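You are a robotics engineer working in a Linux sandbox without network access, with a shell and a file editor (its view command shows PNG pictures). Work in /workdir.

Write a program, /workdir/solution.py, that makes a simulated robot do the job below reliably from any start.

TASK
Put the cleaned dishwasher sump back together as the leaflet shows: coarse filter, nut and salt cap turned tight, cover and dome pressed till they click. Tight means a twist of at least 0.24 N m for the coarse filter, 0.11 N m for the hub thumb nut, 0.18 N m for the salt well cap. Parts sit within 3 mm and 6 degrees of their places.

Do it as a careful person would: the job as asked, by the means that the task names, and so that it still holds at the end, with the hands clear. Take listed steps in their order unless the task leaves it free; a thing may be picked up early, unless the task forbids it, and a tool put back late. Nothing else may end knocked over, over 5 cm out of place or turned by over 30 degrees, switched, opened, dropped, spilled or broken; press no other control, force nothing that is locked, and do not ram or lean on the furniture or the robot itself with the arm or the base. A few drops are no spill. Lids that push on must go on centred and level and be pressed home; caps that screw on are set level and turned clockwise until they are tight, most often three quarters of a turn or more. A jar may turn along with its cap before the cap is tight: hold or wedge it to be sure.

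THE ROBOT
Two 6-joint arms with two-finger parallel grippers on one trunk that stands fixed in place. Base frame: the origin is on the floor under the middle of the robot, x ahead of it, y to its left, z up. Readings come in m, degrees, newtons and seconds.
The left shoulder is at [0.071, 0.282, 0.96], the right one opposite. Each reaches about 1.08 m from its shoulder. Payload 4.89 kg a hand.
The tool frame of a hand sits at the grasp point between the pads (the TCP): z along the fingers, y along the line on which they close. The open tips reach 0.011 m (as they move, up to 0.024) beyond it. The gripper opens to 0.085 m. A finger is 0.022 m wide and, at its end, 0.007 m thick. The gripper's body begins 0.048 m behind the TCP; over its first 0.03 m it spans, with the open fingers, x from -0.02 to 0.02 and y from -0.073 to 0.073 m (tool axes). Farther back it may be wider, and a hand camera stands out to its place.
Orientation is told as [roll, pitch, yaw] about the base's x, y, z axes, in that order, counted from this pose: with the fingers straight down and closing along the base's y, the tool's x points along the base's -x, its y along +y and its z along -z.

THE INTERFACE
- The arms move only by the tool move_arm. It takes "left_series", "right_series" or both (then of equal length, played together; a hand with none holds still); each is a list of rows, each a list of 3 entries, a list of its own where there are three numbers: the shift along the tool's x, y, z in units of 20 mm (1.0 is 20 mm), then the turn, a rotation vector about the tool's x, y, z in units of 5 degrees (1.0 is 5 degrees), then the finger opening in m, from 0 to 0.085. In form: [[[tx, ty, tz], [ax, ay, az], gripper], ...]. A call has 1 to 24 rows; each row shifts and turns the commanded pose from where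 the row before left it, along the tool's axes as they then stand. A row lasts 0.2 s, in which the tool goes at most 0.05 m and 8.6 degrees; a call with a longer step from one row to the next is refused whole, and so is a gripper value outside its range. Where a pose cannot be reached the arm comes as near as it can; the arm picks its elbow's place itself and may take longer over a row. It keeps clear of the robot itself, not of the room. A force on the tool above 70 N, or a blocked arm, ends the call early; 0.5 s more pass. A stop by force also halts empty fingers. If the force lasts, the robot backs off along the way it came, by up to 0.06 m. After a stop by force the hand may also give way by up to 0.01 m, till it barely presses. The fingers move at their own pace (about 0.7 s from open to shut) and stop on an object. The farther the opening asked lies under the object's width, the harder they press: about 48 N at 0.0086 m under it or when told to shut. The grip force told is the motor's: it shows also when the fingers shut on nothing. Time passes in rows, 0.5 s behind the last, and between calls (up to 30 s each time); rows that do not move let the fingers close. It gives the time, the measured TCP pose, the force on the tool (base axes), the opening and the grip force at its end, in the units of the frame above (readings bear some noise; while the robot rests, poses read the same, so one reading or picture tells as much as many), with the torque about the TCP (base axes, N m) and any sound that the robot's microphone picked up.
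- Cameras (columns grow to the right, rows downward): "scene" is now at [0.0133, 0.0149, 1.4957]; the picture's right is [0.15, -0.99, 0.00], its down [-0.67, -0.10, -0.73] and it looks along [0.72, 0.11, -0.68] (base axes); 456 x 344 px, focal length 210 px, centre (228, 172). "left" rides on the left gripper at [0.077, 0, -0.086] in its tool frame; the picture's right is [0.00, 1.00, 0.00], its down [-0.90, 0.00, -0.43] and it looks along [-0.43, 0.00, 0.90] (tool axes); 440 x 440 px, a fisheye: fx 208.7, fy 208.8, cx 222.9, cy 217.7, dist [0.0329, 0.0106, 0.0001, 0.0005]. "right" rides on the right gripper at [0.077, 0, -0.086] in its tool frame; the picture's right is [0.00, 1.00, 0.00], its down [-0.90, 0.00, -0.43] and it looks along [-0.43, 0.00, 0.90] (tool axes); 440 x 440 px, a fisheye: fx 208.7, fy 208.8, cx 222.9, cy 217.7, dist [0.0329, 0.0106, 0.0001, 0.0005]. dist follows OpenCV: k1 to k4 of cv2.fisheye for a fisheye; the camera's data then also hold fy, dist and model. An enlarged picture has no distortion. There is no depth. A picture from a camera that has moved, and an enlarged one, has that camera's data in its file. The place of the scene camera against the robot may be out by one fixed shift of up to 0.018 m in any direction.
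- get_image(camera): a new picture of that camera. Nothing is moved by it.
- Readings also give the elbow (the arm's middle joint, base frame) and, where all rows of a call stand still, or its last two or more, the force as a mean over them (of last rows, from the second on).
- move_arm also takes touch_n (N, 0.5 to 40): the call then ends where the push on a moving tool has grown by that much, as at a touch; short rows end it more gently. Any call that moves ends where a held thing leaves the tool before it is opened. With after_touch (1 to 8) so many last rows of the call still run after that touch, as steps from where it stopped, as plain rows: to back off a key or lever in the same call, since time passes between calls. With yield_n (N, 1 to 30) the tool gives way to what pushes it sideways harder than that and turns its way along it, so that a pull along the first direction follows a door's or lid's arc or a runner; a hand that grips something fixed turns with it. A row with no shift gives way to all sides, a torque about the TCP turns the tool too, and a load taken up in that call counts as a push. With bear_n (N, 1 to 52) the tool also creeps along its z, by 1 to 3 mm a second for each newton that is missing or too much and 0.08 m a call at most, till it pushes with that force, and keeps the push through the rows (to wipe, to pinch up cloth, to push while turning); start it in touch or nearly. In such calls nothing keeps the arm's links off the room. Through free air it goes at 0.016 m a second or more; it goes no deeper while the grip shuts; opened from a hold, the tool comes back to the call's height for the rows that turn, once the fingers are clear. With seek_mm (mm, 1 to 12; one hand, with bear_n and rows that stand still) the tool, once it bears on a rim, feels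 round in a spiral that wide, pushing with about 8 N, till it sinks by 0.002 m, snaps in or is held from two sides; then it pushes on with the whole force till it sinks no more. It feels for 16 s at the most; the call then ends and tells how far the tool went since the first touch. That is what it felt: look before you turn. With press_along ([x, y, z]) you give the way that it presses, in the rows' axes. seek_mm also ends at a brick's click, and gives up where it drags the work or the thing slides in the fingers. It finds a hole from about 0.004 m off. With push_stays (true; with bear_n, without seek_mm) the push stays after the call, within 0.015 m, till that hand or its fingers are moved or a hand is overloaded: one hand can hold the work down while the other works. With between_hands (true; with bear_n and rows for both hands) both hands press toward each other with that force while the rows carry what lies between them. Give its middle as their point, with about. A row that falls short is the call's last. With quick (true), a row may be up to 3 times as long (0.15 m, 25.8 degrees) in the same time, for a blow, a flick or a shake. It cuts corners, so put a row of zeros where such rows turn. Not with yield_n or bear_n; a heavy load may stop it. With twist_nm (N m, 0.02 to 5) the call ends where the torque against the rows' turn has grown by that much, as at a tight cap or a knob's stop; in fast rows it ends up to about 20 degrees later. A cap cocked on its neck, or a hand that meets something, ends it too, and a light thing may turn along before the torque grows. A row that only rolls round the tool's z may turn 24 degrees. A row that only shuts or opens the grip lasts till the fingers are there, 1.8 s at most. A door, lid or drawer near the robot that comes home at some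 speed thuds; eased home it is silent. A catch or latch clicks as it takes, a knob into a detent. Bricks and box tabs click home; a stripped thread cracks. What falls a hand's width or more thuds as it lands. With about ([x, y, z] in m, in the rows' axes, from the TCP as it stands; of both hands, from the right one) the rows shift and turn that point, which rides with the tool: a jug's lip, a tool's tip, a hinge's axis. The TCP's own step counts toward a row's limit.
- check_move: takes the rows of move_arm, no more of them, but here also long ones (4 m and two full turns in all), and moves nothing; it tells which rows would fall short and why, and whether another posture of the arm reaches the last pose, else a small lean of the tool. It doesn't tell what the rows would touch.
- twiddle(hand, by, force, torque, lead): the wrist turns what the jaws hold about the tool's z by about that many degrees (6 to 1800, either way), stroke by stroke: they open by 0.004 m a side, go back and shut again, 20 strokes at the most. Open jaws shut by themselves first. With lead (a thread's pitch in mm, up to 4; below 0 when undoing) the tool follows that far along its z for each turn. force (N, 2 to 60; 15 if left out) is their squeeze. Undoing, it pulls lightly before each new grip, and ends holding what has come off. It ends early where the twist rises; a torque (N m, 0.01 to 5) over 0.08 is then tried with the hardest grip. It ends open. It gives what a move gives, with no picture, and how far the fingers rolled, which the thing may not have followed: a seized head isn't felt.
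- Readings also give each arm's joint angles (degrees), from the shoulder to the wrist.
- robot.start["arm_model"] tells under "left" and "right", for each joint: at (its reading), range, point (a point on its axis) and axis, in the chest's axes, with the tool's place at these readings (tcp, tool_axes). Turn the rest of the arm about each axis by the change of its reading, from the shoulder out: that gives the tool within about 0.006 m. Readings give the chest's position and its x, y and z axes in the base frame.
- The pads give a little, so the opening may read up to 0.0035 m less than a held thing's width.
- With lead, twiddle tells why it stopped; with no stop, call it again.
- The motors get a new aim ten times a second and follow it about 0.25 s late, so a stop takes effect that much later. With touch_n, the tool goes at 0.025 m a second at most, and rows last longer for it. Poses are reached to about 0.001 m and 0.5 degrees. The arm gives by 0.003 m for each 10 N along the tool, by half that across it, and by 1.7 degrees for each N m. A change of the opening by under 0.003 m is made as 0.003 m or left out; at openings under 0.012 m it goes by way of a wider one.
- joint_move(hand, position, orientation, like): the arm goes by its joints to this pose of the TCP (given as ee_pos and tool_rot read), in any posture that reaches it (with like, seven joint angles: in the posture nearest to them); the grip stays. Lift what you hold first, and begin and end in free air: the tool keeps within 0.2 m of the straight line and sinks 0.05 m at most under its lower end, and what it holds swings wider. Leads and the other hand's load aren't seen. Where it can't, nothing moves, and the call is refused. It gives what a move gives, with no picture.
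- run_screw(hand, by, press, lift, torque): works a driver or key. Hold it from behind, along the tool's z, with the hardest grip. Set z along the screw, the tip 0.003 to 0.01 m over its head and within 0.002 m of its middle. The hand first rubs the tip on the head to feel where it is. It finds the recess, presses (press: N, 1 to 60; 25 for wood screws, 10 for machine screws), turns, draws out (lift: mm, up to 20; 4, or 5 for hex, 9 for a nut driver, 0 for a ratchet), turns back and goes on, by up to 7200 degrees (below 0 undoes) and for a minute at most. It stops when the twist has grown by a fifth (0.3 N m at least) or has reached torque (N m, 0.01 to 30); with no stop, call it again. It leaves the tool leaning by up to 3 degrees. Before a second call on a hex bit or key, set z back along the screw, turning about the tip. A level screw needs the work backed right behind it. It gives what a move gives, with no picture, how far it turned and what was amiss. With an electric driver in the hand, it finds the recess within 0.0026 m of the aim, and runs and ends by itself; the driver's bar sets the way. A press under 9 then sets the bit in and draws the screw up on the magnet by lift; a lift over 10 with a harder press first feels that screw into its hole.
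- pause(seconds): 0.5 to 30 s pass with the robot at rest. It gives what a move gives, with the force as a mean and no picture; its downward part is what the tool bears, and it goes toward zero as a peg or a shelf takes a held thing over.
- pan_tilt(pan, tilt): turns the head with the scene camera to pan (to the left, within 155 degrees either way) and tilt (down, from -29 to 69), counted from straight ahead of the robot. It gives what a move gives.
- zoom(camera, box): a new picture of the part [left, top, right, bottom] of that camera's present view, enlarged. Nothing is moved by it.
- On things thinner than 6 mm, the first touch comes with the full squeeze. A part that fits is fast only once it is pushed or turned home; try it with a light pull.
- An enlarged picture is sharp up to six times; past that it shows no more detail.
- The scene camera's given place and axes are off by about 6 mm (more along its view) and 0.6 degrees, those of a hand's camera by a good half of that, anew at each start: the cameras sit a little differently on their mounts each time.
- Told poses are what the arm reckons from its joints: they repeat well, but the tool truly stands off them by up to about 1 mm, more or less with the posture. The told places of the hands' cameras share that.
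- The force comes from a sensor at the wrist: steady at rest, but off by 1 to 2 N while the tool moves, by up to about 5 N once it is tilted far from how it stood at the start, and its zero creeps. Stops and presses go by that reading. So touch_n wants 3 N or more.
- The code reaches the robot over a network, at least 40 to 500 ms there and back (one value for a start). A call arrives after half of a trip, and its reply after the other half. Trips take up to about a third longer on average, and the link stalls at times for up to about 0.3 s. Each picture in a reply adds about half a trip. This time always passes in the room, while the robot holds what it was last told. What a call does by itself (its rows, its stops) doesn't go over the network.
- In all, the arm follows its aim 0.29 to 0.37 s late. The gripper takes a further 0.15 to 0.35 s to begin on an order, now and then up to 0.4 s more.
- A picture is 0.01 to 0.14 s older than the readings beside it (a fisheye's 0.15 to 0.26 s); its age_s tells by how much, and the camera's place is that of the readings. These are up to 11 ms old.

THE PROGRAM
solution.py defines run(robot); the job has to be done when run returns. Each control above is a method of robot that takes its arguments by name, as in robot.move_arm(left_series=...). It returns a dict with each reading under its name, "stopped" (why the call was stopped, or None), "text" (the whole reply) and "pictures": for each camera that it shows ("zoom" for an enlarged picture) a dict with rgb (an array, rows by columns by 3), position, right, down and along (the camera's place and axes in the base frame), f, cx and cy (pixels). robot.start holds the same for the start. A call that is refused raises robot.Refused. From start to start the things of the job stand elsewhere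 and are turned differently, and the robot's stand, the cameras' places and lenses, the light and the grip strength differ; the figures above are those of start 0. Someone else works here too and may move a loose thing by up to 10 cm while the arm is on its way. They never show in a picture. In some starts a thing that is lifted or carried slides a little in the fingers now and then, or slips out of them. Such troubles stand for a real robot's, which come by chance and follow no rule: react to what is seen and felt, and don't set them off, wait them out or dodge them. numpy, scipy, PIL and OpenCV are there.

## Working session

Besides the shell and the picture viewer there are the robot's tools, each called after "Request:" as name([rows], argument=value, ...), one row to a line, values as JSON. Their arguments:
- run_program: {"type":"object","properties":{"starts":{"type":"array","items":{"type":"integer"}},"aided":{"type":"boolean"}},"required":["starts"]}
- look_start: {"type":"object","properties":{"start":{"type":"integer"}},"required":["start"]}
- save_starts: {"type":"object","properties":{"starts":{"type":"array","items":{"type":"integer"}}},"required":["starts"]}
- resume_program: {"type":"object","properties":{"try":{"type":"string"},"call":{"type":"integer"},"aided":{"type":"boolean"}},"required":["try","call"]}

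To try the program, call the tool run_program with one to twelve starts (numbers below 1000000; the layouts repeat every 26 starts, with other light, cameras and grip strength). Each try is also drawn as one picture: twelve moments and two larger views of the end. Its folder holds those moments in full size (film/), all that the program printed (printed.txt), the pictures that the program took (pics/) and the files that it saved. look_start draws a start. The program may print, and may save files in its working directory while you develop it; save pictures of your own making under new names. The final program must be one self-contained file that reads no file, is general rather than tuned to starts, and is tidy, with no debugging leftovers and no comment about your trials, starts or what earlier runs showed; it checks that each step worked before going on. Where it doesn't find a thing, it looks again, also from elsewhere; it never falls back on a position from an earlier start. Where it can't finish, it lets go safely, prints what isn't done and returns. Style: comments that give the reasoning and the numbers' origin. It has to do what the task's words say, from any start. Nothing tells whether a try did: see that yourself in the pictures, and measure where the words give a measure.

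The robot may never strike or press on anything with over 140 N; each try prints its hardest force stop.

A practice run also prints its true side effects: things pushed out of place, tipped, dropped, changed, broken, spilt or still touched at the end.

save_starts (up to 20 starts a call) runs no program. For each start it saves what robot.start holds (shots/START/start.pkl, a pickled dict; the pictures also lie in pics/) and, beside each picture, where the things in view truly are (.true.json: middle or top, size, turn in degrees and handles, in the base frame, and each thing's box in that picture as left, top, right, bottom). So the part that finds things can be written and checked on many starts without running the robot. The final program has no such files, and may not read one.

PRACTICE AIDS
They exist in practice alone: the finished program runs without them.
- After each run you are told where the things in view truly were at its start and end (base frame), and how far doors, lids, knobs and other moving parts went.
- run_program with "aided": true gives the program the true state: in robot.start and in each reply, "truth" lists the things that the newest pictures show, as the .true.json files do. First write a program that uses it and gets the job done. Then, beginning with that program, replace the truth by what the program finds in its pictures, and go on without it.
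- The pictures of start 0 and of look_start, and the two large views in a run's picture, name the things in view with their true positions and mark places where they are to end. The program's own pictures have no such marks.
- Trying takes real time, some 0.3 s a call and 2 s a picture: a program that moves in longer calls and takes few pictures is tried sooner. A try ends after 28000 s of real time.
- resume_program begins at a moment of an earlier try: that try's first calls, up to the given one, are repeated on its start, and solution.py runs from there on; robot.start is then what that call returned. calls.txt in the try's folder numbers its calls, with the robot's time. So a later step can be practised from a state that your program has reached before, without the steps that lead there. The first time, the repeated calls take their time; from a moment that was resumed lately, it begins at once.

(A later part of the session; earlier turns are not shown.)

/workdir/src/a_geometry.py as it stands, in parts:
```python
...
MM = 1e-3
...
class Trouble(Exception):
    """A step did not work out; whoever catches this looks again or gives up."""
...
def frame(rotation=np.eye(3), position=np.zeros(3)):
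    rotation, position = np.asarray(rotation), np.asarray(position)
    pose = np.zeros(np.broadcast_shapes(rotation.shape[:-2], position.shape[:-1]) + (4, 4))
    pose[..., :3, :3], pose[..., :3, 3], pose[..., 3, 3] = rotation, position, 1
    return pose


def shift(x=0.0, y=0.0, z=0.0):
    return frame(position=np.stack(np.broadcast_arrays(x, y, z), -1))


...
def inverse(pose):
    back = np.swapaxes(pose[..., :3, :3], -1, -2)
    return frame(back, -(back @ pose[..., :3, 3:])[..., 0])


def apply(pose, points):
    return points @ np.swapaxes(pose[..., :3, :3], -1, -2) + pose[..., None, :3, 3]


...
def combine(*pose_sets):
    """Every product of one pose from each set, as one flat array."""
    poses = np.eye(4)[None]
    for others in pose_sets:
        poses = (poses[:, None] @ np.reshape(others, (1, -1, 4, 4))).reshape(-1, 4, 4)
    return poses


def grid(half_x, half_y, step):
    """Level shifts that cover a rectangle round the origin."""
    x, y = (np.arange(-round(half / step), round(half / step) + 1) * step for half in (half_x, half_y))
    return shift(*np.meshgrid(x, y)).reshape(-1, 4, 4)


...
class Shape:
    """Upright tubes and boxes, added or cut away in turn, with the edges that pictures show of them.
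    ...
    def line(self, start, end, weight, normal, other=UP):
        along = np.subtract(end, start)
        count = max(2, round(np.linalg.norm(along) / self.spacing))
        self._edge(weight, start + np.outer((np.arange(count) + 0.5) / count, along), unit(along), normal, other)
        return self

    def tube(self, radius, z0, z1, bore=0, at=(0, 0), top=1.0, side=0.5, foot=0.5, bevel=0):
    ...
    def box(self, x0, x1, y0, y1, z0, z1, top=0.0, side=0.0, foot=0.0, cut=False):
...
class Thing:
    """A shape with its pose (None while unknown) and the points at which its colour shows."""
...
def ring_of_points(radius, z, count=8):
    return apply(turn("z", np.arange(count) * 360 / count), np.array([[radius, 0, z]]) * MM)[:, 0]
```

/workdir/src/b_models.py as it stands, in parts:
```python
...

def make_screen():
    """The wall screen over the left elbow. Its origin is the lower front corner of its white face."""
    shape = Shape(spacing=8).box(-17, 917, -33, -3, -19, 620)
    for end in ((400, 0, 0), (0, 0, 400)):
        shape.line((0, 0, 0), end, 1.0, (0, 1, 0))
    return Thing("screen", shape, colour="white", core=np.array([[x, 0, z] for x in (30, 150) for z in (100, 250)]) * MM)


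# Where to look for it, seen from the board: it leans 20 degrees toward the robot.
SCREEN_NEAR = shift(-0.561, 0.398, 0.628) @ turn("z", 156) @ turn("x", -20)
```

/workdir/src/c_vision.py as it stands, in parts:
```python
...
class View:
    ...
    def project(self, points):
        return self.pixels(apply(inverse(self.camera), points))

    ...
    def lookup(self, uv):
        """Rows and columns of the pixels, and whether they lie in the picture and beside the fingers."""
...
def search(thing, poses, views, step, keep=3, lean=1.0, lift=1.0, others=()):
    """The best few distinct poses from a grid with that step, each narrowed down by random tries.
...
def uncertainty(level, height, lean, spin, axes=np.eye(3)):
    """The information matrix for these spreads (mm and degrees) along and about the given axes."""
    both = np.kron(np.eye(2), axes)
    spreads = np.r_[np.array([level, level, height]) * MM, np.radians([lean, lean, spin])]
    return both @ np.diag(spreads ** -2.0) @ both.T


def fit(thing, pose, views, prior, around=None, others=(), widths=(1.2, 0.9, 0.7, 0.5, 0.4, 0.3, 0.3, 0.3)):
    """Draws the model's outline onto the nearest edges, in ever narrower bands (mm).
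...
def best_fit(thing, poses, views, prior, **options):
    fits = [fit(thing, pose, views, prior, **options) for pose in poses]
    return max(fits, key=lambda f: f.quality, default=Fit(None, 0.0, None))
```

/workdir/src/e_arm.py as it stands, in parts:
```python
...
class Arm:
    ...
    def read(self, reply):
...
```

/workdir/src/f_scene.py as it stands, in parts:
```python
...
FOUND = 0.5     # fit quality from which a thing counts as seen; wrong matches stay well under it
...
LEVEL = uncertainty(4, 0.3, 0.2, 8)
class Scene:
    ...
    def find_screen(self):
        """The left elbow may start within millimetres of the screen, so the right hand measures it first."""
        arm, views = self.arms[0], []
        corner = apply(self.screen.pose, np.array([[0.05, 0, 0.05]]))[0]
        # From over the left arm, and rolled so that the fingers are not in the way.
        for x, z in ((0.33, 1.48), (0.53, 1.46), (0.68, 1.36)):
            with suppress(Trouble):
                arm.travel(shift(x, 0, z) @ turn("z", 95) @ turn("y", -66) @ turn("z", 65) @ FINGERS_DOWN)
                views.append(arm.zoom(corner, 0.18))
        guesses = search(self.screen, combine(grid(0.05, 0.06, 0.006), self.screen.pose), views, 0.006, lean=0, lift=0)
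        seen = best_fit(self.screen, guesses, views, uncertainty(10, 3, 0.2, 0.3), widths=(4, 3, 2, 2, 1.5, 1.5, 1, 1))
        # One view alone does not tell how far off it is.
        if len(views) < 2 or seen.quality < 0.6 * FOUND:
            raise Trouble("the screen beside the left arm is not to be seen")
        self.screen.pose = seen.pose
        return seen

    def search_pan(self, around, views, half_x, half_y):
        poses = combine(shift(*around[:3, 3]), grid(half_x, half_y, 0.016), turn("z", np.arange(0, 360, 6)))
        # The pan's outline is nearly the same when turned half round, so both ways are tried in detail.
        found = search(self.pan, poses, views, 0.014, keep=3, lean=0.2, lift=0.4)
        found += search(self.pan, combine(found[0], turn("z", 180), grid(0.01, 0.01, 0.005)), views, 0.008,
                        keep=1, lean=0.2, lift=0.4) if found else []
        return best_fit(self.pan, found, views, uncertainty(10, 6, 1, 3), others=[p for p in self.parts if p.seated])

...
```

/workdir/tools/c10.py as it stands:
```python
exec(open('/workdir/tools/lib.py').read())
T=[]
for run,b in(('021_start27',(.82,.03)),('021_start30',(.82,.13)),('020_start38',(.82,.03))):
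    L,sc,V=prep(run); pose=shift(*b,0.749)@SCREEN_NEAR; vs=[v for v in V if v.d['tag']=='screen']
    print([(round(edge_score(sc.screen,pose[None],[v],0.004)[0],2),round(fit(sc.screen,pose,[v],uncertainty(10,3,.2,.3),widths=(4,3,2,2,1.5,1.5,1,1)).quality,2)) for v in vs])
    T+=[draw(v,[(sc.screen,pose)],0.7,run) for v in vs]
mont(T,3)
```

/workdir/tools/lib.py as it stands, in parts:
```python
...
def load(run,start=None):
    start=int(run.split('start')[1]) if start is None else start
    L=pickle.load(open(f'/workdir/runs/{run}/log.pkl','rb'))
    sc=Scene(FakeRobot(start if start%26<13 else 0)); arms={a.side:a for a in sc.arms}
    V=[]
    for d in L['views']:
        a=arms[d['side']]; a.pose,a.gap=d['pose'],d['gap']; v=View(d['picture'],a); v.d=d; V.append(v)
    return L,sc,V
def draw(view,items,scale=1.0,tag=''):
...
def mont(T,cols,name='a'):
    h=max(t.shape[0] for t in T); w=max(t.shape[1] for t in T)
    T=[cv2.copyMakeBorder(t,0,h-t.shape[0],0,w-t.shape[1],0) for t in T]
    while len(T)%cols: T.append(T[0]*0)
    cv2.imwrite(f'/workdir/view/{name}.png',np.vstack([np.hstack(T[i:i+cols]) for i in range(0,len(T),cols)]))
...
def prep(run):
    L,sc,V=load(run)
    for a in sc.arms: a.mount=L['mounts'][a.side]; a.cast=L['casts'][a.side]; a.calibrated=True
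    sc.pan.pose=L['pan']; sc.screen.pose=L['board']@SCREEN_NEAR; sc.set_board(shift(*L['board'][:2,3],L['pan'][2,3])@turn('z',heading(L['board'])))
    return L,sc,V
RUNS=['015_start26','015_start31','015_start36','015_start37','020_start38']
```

View /workdir/start0/pics/000_scene.png

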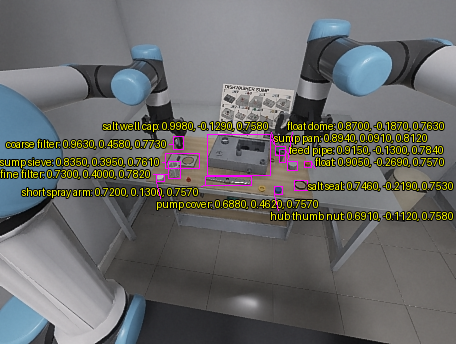

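```bash
cd /workdir && python tools/c10.py; cat dev/eh.py dev/e5.py dev/e6.py dev/e7.py; ls shots/0 shots/0/pics; python -c "
import json
for x in json.load(open('shots/0/pics/'+[f for f in __import__('os').listdir('shots/0/pics') if 'scene.true' in f][0])): print(x)
" | cut -c1-330
```

```text
[(np.float64(0.1), np.float64(0.23)), (np.float64(0.19), np.float64(0.24)), (np.float64(0.0), np.float64(-0.01))]
[(np.float64(0.14), np.float64(0.2)), (np.float64(0.15), np.float64(0.2)), (np.float64(0.39), np.float64(0.29))]
[(np.float64(0.4), np.float64(0.46)), (np.float64(0.51), np.float64(0.51)), (np.float64(0.23), np.float64(0.08))]
import pickle
Z=0.7484
def tip(g): return 0.011+math.sqrt(0.0575**2-(g/2-0.0055)**2)-0.044
def seat(x,y): return np.array([0.83545+y*1e-3,0.12897-x*1e-3,Z])
def gp(P,h,w,yaw,tilt=0,xo=0):
    """tool pose with tip centre h above P"""
    R=Rz(yaw)@R0@rotv([0,tilt,0])
    return np.array(P)+[0,0,h]-R@[xo,0,tip(w)],R
def say(a,tag,r=None):
    a.st(tag); t=a.r['text']; x=[l for l in t.split('\n') if not any(l.startswith(k) for k in('left_','right_','left j','right j','time_s','chest','head','stopped in'))]
    if x: print('    ',x)
def pick(a,P,h,w,yaw,tilt=0,sq=0.004):
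    p,R=gp(P,h,w,yaw,tilt)
    a.route(np.r_[p[:2],0.89],R,grip=min(.085,w+0.016)); a.go(p+[0,0,.02],R); a.go(p,R,step=.01); say(a,'down')
    a.hold(5,grip=w-sq); say(a,'gripped'); a.go(np.r_[p[:2],0.92],R); say(a,'lifted')
    PICS.append(a.shot(a.p+a.R[:,2]*.02,.05))
def put(a,P,h,w,yaw,tilt=0,touch=5,over=.003,above=.025):
    p,R=gp(P,h,w,yaw,tilt)
    a.route(np.r_[p[:2],0.92],R); a.go(p+[0,0,above],R); a.hold(2); say(a,'hover'); PICS.append(a.shot(a.p+a.R[:,2]*.02,.05))
    a.go(p-[0,0,over],R,step=.002,touch_n=touch); say(a,'put %.1f'%((a.p[2]-p[2])*1e3))
    return p,R
def let(a,w,up=0.92):
    a.hold(4,grip=w+.008); a.go(np.r_[a.p[:2],up]); say(a,'up'); PICS.append(a.shot(a.p+a.R[:,2]*.08,.05))
PICS=[]

def turn(a,deg,C,step=8,**kw):
    n=int(math.ceil(abs(deg)/step)); up=a.R.T@[0,0,1]
    rows=[[[0,0,0],(up*deg/n/5).tolist(),a.grip]]*n
    if 'bear_n' in kw: kw['press_along']=(-up).tolist()
    ab=a.R.T@(np.r_[C[:2],a.p[2]-.018]-a.p)
    return a.play(rows+[[[0,0,0],[0,0,0],a.grip]]*kw.pop('rest',0),about=ab.tolist(),**kw)
def press(a,P,top,yaw,tilt=0):
    p,R=gp(P,top,0,yaw,tilt); a.go(np.r_[p[:2],p[2]+.02],R,grip=0); a.hold(4); a.go(p-[0,0,.01],R,step=.002,touch_n=4); say(a,'touch %.1f'%((a.p[2]-p[2])*1e3))
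    for f in (10,20,30,40,50):
        a.hold(5,bear_n=f); say(a,'bear %d %.1f'%(f,(a.p[2]-p[2])*1e3))
        if 'heard' in a.r['text']: break
    a.go(np.r_[a.p[:2],.92]); PICS.append(a.shot(a.p+a.R[:,2]*.08,.05))
import pickle
Z=0.7484
def tip(g): return 0.011+math.sqrt(0.0575**2-(g/2-0.0055)**2)-0.044
def seat(x,y): return np.array([0.83545+y*1e-3,0.12897-x*1e-3,Z])
def gp(P,h,w,yaw,tilt=0,xo=0):
    """tool pose with tip centre h above P"""
    R=Rz(yaw)@R0@rotv([0,tilt,0])
    return np.array(P)+[0,0,h]-R@[xo,0,tip(w)],R
def say(a,tag,r=None):
    a.st(tag); t=a.r['text']; print('    ',[l for l in t.split('\n') if not any(l.startswith(k) for k in('left_','right_','time_s','chest','head'))])
def pick(a,P,h,w,yaw,tilt=0,sq=0.004):
    p,R=gp(P,h,w,yaw,tilt)
    a.route(np.r_[p[:2],0.89],R,grip=min(.085,w+0.016)); a.go(p+[0,0,.02],R); a.go(p,R,step=.01); say(a,'down')
    a.hold(5,grip=w-sq); say(a,'gripped'); a.go(np.r_[p[:2],0.92],R); say(a,'lifted')
    PICS.append(a.shot(a.p+a.R[:,2]*.02,.05))
def put(a,P,h,w,yaw,tilt=0,touch=5,over=.003,above=.025):
    p,R=gp(P,h,w,yaw,tilt)
    a.route(np.r_[p[:2],0.92],R); a.go(p+[0,0,above],R); a.hold(2); say(a,'hover'); PICS.append(a.shot(a.p+a.R[:,2]*.02,.05))
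    a.go(p-[0,0,over],R,step=.002,touch_n=touch); say(a,'put %.1f'%((a.p[2]-p[2])*1e3))
    return p,R
def let(a,w,up=0.92):
    a.hold(4,grip=w+.008); a.go(np.r_[a.p[:2],up]); say(a,'up'); PICS.append(a.shot(a.p+a.R[:,2]*.08,.05))
PICS=[]
def run(robot):
    BOARD[0]=np.array([.82,.13])
    L=Arm(robot,'left'); a=Arm(robot,'right')
    try:
        L.route([.55,.15,1.0],ori(0))
        for yaw,az in((0,90),):
            for P,d in (([.55,.15,1.07],.3),):
                p,R=look_pose(P,d,90,55,90,off=0); print(ik('right',p,R),p)
                a.route(p,R); PICS.append(a.shot(P,.13))
                L.hold(5,grip=.02); PICS.append(a.shot(P,.13))
                L.go(R=ori(90)); L.hold(2); PICS.append(a.shot(P,.13))
                L.hold(5,grip=.085); PICS.append(a.shot(P,.13))
        a.route([.6,-.3,1.0],ori(0)); L.route([.6,.42,1.0],ori(0))
        w=.058
        pick(a,[.97534,-.09537,Z],.0045,w,20,-17); put(a,seat(95,-50),.060+.0045,w,20,-17); let(a,w)
        pick(a,[.86512,-.24326,Z],.008,w,20,0); p,R=put(a,seat(95,-50),.064+.008,w,20,0)
        a.hold(3); say(a,'held'); a.hold(3,bear_n=8); say(a,'bear')
        for i in range(3):
            r=robot.twiddle(hand='right',by=180,force=25,torque=0.25,lead=3); a.update(r); say(a,'twiddle %d'%i)
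        a.grip=a.gap
        let(a,w)
    finally:
        pickle.dump(PICS,open('pics.pkl','wb'))
def run(robot):
    BOARD[0]=np.array([.82,.13])
    L=Arm(robot,'left'); a=Arm(robot,'right')
    try:
        L.route([.6,.42,1.0],ori(0))
        o=Rz(20)@[0,.0262,0]
        w=.006
        P=np.array([.97534,-.09537,Z])+o
        p,R=gp(P,.0045,w,20,-18); a.route(np.r_[p[:2],0.89],R,grip=.02); a.go(p+[0,0,.02],R); a.go(p,R,step=.01); say(a,'down'); PICS.append(a.shot(a.p+a.R[:,2]*.02,.06))
        for g in(.008,.004,.0):
            a.hold(5,grip=g); say(a,'gripped'); PICS.append(a.shot(a.p+a.R[:,2]*.02,.06))
        a.go(np.r_[p[:2],0.92],R); say(a,'lifted'); PICS.append(a.shot(a.p+a.R[:,2]*.02,.06))
        p,R=gp(seat(95,-50)+o,.080+.0035,w,20,-18)
        a.route(np.r_[p[:2],0.92],R); a.go(p+[0,0,.01],R); a.hold(2); say(a,'hover'); PICS.append(a.shot(a.p+a.R[:,2]*.02,.06))
        a.go(p,R,step=.002,touch_n=4); say(a,'put'); PICS.append(a.shot(a.p+a.R[:,2]*.02,.06))
        let(a,.008)
        pick(a,[.77616,-.17633,Z],.008,.030,20,-12); put(a,seat(100,60),.060+.008,.030,20,-12,above=.03); let(a,.030)
        pick(a,[.75025,-.07421,Z],.015,.0446,20,-12); put(a,seat(100,60),.060+.015,.0446,20,-12,above=.03); let(a,.0446); press(a,seat(100,60),.089+.002,20,-12)
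        w=.058
        pick(a,[.86512,-.24326,Z],.008,w,150,0); p,R=put(a,seat(95,-50),.064+.008,w,150,0)
        for k in range(3):
            for i in range(10):
                turn(a,-24,seat(95,-50),bear_n=5,twist_nm=.1); say(a,'turn')
                if a.r['stopped']: break
            if a.r['stopped']: break
            a.hold(4,grip=.07); turn(a,240,seat(95,-50)); a.hold(5,grip=w-.004)
        for i in range(12):
            turn(a,-3,seat(95,-50),rest=3); say(a,'small')
        let(a,w)
    finally:
        pickle.dump(PICS,open('pics.pkl','wb'))
def screw(a,C,w,A,n,tw,step=8):
    for k in range(n):
        turn(a,-2*A,C,step=step,bear_n=5,twist_nm=tw); say(a,'turn')
        if a.r['stopped']: break
        a.hold(4,grip=w+.01); turn(a,2*A,C); a.hold(5,grip=w-.004)
    for i in range(14):
        turn(a,-3,C,rest=3); say(a,'small')
def run(robot):
    BOARD[0]=np.array([.82,.13])
    L=Arm(robot,'left'); a=Arm(robot,'right')
    try:
        L.route([.6,.42,1.0],ori(0))
        w=.058
        pick(a,[.86512,-.24326,Z],.008,w,140,0); p,R=put(a,seat(95,-50),.064+.008,w,140,0)
        screw(a,seat(95,-50),w,90,8,.15)
        let(a,w)
        pick(a,[.67457,-.03645,Z],.004,.032,20,-15); put(a,seat(0,45),.090+.004,.032,20,-15,above=.045); let(a,.032,.94)
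        pick(a,[.67079,.12863,Z],.007,.040,90,0,0.004) if 0 else None
    finally:
        pickle.dump(PICS,open('pics.pkl','wb'))
shots/0:
pics
start.pkl

shots/0/pics:
000_left.json
000_left.png
000_left.true.json
000_right.json
000_right.png
000_right.true.json
000_scene.json
000_scene.png
000_scene.true.json
time_s
things
```

View /workdir/view/a.png

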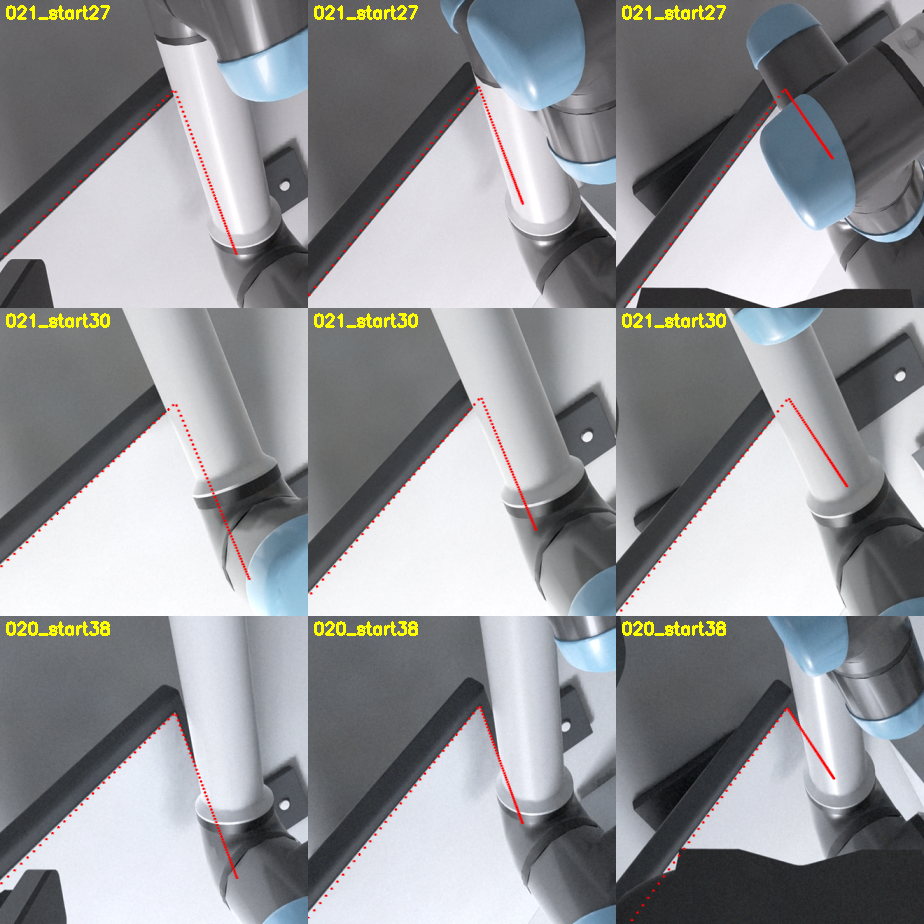

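```bash
cd /workdir && python -c "
import json
for x in json.load(open('shots/0/pics/000_scene.true.json'))['things']: print(x)
" | cut -c1-330; cat runs/021_start27/trace.txt runs/020_start38/trace.txt
```

```text
{'name': 'sump pan', 'centre': [0.894, 0.091, 0.812], 'size': [0.3, 0.244, 0.127], 'yaw': 86.0, 'tilt': 0, 'foot_top_z': [0.749, 0.876], 'box': [207, 134, 270, 175]}
{'name': 'check valve', 'centre': [0.696, 0.319, 0.759], 'size': [0.023, 0.023, 0.021], 'yaw': -54.0, 'tilt': 0, 'foot_top_z': [0.749, 0.77]}
{'name': 'sump sieve', 'centre': [0.835, 0.395, 0.761], 'size': [0.158, 0.098, 0.024], 'yaw': -90.0, 'tilt': 0, 'foot_top_z': [0.749, 0.773], 'box': [165, 153, 199, 168]}
{'name': 'fine filter', 'centre': [0.73, 0.4, 0.782], 'size': [0.051, 0.051, 0.066], 'yaw': -90.0, 'tilt': 0, 'foot_top_z': [0.749, 0.815], 'box': [168, 161, 180, 178]}
{'name': 'bearing ring', 'centre': [0.693, -0.038, 0.753], 'size': [0.032, 0.032, 0.008], 'yaw': -115.0, 'tilt': 0, 'foot_top_z': [0.749, 0.757]}
{'name': 'short spray arm', 'centre': [0.72, 0.13, 0.757], 'size': [0.224, 0.04, 0.016], 'yaw': -90.0, 'tilt': 0, 'foot_top_z': [0.749, 0.765], 'box': [205, 176, 251, 185]}
{'name': 'float', 'centre': [0.905, -0.269, 0.757], 'size': [0.03, 0.03, 0.016], 'yaw': 119.0, 'tilt': 0, 'foot_top_z': [0.749, 0.765], 'box': [304, 161, 311, 167]}
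{'name': 'salt seal', 'centre': [0.746, -0.219, 0.753], 'size': [0.058, 0.058, 0.008], 'yaw': 67.0, 'tilt': 0, 'foot_top_z': [0.749, 0.757], 'box': [294, 180, 307, 190]}
{'name': 'feed pipe', 'centre': [0.915, -0.13, 0.784], 'size': [0.024, 0.024, 0.07], 'yaw': 93.0, 'tilt': 0, 'foot_top_z': [0.749, 0.819], 'box': [279, 149, 285, 162]}
{'name': 'pump cover', 'centre': [0.688, 0.462, 0.757], 'size': [0.039, 0.039, 0.016], 'yaw': 83.0, 'tilt': 0, 'foot_top_z': [0.749, 0.764], 'box': [156, 174, 164, 181]}
{'name': 'coarse filter', 'centre': [0.963, 0.458, 0.773], 'size': [0.053, 0.053, 0.07], 'yaw': -146.0, 'tilt': 83, 'foot_top_z': [0.743, 0.804], 'box': [173, 136, 183, 149]}
{'name': 'hub thumb nut', 'centre': [0.691, -0.112, 0.758], 'size': [0.032, 0.032, 0.018], 'yaw': 20.0, 'tilt': 0, 'foot_top_z': [0.749, 0.767], 'box': [274, 186, 282, 194]}
{'name': 'float dome', 'centre': [0.87, -0.187, 0.763], 'size': [0.044, 0.044, 0.029], 'yaw': 172.0, 'tilt': 0, 'foot_top_z': [0.749, 0.778], 'box': [287, 161, 297, 170]}
{'name': 'salt well cap', 'centre': [0.998, -0.129, 0.758], 'size': [0.058, 0.058, 0.019], 'yaw': -128.0, 'tilt': 0, 'foot_top_z': [0.749, 0.768], 'box': [275, 146, 285, 155]}
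[16 40s v8 c9] right [ 2.66 -1.05 -0.98  0.43 -3.48 -2.34] [0.02 0.03] pan [834.53  30.69 749.39] yaw -89.7 tilt 0.1
[19 44s v9 c9] 0.0605
[22 48s v10 c9] 0.0305
[25 52s v11 c9] 0.0851
[32 65s v14 c11] screen 0.30678555860859513 [ 243.49  462.3  1377.69] yaw 155.0 tilt 19.9
[48 111s v20 c17] left [ 0.69  2.53 -5.33  1.17 -3.4   6.57] [0.01 0.03] pan [835.57  31.03 749.17] yaw -89.8 tilt 0.1
[51 116s v21 c17] 0.0605
[54 120s v22 c17] 0.0305
[57 124s v23 c17] 0.0848
[3 2s v2 c4] board [815.16  27.51 749.  ] yaw -0.2 tilt 0.0 pan [838.31  29.06 749.  ] yaw -90.4 tilt 0.0
[16 37s v8 c9] right [ 0.07  1.72 -6.81  1.92 -2.15 -2.62] [-0.03  0.05] pan [836.23  28.18 748.83] yaw -90.1 tilt 0.0
[23 51s v11 c11] screen 0.5925286950445556 [ 263.74  426.77 1376.28] yaw 154.3 tilt 19.9
[37 89s v16 c15] left [-3.26 -0.17 -5.92 -3.04 -3.49  4.9 ] [-0.    0.03] pan [835.18  29.36 748.53] yaw -90.0 tilt 0.1
```

```bash
cd /workdir && python - <<'E'
import re
s=open('src/b_models.py').read()
old=s[s.index('def make_screen():'):s.index('# Where to look for it')]
new='''def make_screen():
    """The wall screen over the left elbow. Its origin is the lower front corner of its white face.

    The left forearm tends to hide its lower edge, so it is measured by its slanted front edge alone.
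    """
    shape = Shape(spacing=6).box(-17, 917, -33, -3, -19, 620).line((0, 0, 30), (0, 0, 300), 1.0, (0, 1, 0))
    return Thing("screen", shape, colour="white", core=np.array([[9, 0, z] for z in range(60, 300, 30)]) * MM)


'''
open('src/b_models.py','w').write(s.replace(old,new))
E
cat > tools/c11.py <<'E'
exec(open('/workdir/tools/lib.py').read())
T=[]
for run,b in(('021_start27',(.82,.03)),('021_start30',(.82,.13)),('020_start38',(.82,.03)),('020_start27',(.82,.03))):
    L,sc,V=prep(run); vs=[v for v in V if v.d['tag']=='screen']
    for a in sc.arms: a.mount=vs[0].d['mount'] if a.side=='right' else a.mount
    nominal=shift(*b,0.749)@SCREEN_NEAR
    for d in ((0,0),(.02,-.02),(-.02,.03)):
        pose=shift(*d)@nominal
        g=search(sc.screen, combine(grid(0.05, 0.06, 0.006), pose), vs, 0.006, lean=0, lift=0)
        g=[frame(pose[:3,:3],np.r_[q[:2,3],pose[2,3]]) for q in g]
        f=best_fit(sc.screen,g,vs,uncertainty(10, 0.1, 0.05, 0.05), widths=(4, 3, 2, 2, 1.5, 1.5, 1, 1))
        print(run,round(f.quality,2),(f.pose[:3,3]-nominal[:3,3])*1e3)
    T+=[draw(v,[(sc.screen,f.pose)],0.6,run) for v in vs]
mont(T,3)
E
python tools/c11.py
```

```text
021_start27 0.82 [-1.8  -0.37 -0.  ]
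021_start27 0.82 [-1.68 -0.53  0.  ]
021_start27 0.82 [-1.74 -0.45 -0.  ]
021_start30 0.83 [ 2.2  -0.21  0.  ]
021_start30 0.83 [ 2.2  -0.21  0.  ]
021_start30 0.83 [ 2.2  -0.29  0.  ]
020_start38 0.8 [3.28 0.61 0.  ]
020_start38 0.8 [3.4  0.42 0.  ]
020_start38 0.8 [3.27 0.62 0.  ]Traceback (most recent call last):
  File "/workdir/tools/c11.py", line 5, in <module>
    for a in sc.arms: a.mount=vs[0].d['mount'] if a.side=='right' else a.mount
                              ~~^^^
IndexError: list index out of range
```

```bash
cd /workdir && python - <<'E'
s=open('src/f_scene.py').read()
old=s[s.index('        guesses = search(self.screen, combine'):s.index('    def search_pan(')]
new='''        guesses = search(self.screen, combine(grid(0.05, 0.06, 0.006), self.screen.pose), views, 0.006, lean=0, lift=0)
        guesses = [frame(self.screen.pose[:3, :3], guess[:3, 3]) for guess in guesses]
        seen = best_fit(self.screen, guesses, views, uncertainty(10, 0.1, 0.05, 0.05), widths=(4, 3, 2, 2, 1.5, 1.5, 1, 1))
        # One view alone does not tell how far off it is.
        if len(views) < 2 or seen.quality < FOUND:
            raise Trouble("the screen beside the left arm is not to be seen")
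        self.screen.pose = seen.pose

'''
open('src/f_scene.py','w').write(s.replace(old,new))
E
cat > tools/h1.py <<'E'
exec(open('/workdir/tools/lib.py').read())
T=[]
for run in RUNS[:4]:
    L,sc,V=prep(run)
    for v in [v for v in V if v.d['tag']=='feed pipe']: T.append(draw(v,[],260/v.rgb.shape[1],run))
mont(T,4)
E
python tools/h1.py
```

```text
(no output)
```

View /workdir/view/a.png

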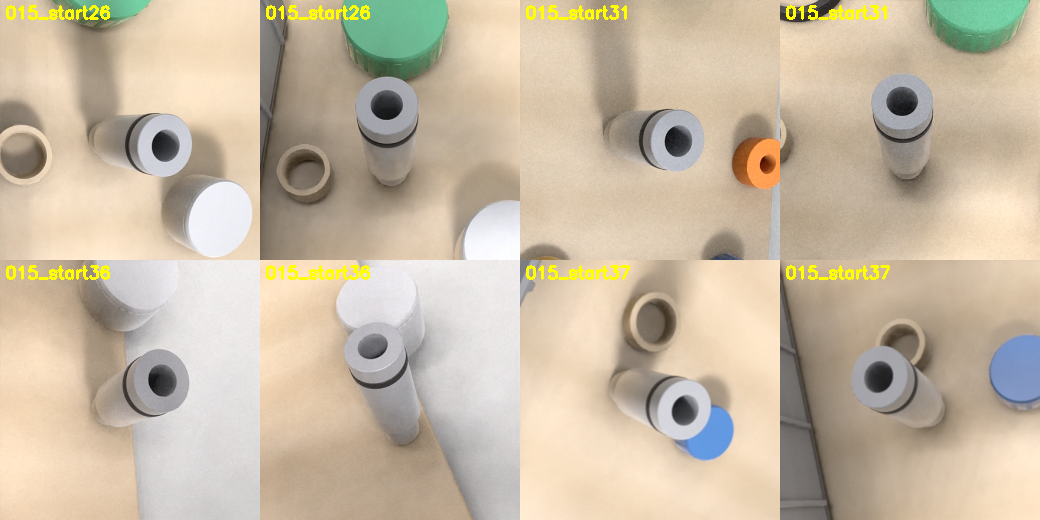

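```bash
cd /workdir && cat > tools/h2.py <<'E'
exec(open('/workdir/tools/lib.py').read())
T=[]
for run in RUNS:
    L,sc,V=prep(run)
    vs=[v for v in V if v.d['tag']=='survey']
    h=Thing('holder',Shape(spacing=2).tube(13,0,12,bore=10),colour='wood',core=np.r_[ring_of_points(11.5,12),ring_of_points(3,0,4)])
    t=time.time()
    g=search(h,combine(sc.board.pose,grid(0.19,0.38,0.004)),vs,0.004,keep=3,lean=0,lift=0)
    fs=[fit(h,q,vs,LEVEL) for q in g]
    print(run,time.time()-t,[(round(f.quality,2),((inverse(sc.board.pose)@f.pose)[:3,3]*1e3).round()) for f in fs])
    f=max(fs,key=lambda f:f.quality)
    cv=[v for v in V if v.d['tag'] not in('survey','cal','first','screen') and v.lookup(v.project(apply(f.pose,h.core)))[2].all()]
    if len(cv)>1:
        best=[]
        for r in (12.5,13,13.5,14):
          for b in (9.5,10,10.5,11):
            for z in (10,12,14,16):
                h2=Thing('holder',Shape(spacing=2).tube(r,0,z,bore=b),colour='wood',core=h.core)
                best.append((round(fit(h2,f.pose,cv[:4],LEVEL).quality,2),r,b,z))
        print(sorted(best)[-3:])
E
python tools/h2.py
```

```text
015_start26 3.1834893226623535 [(np.float64(0.37), array([-148.,  276.,    0.])), (np.float64(0.5), array([  34., -214.,   -0.])), (np.float64(0.2), array([-135., -340.,    0.]))]
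015_start31 2.933480978012085 [(np.float64(0.67), array([  41., -209.,   -0.])), (np.float64(0.67), array([  41., -209.,   -0.])), (np.float64(0.38), array([ -38., -241.,    0.]))]
015_start36 2.6227896213531494 [(np.float64(0.68), array([  47., -215.,   -0.])), (np.float64(0.69), array([  47., -215.,   -0.])), (np.float64(0.36), array([  -2., -382.,    0.]))]
015_start37 2.8301892280578613 [(np.float64(0.3), array([-144.,  281.,    0.])), (np.float64(0.49), array([  38., -208.,    0.])), (np.float64(0.23), array([-166.,  191.,   -0.]))]
[(np.float64(0.58), 14, 10.5, 12), (np.float64(0.6), 14, 11, 12), (np.float64(0.61), 14, 11, 14)]
020_start38 2.7979109287261963 [(np.float64(0.67), array([  46., -213.,    0.])), (np.float64(0.4), array([ 130., -309.,    0.])), (np.float64(0.18), array([ -22., -216.,    0.]))]
```

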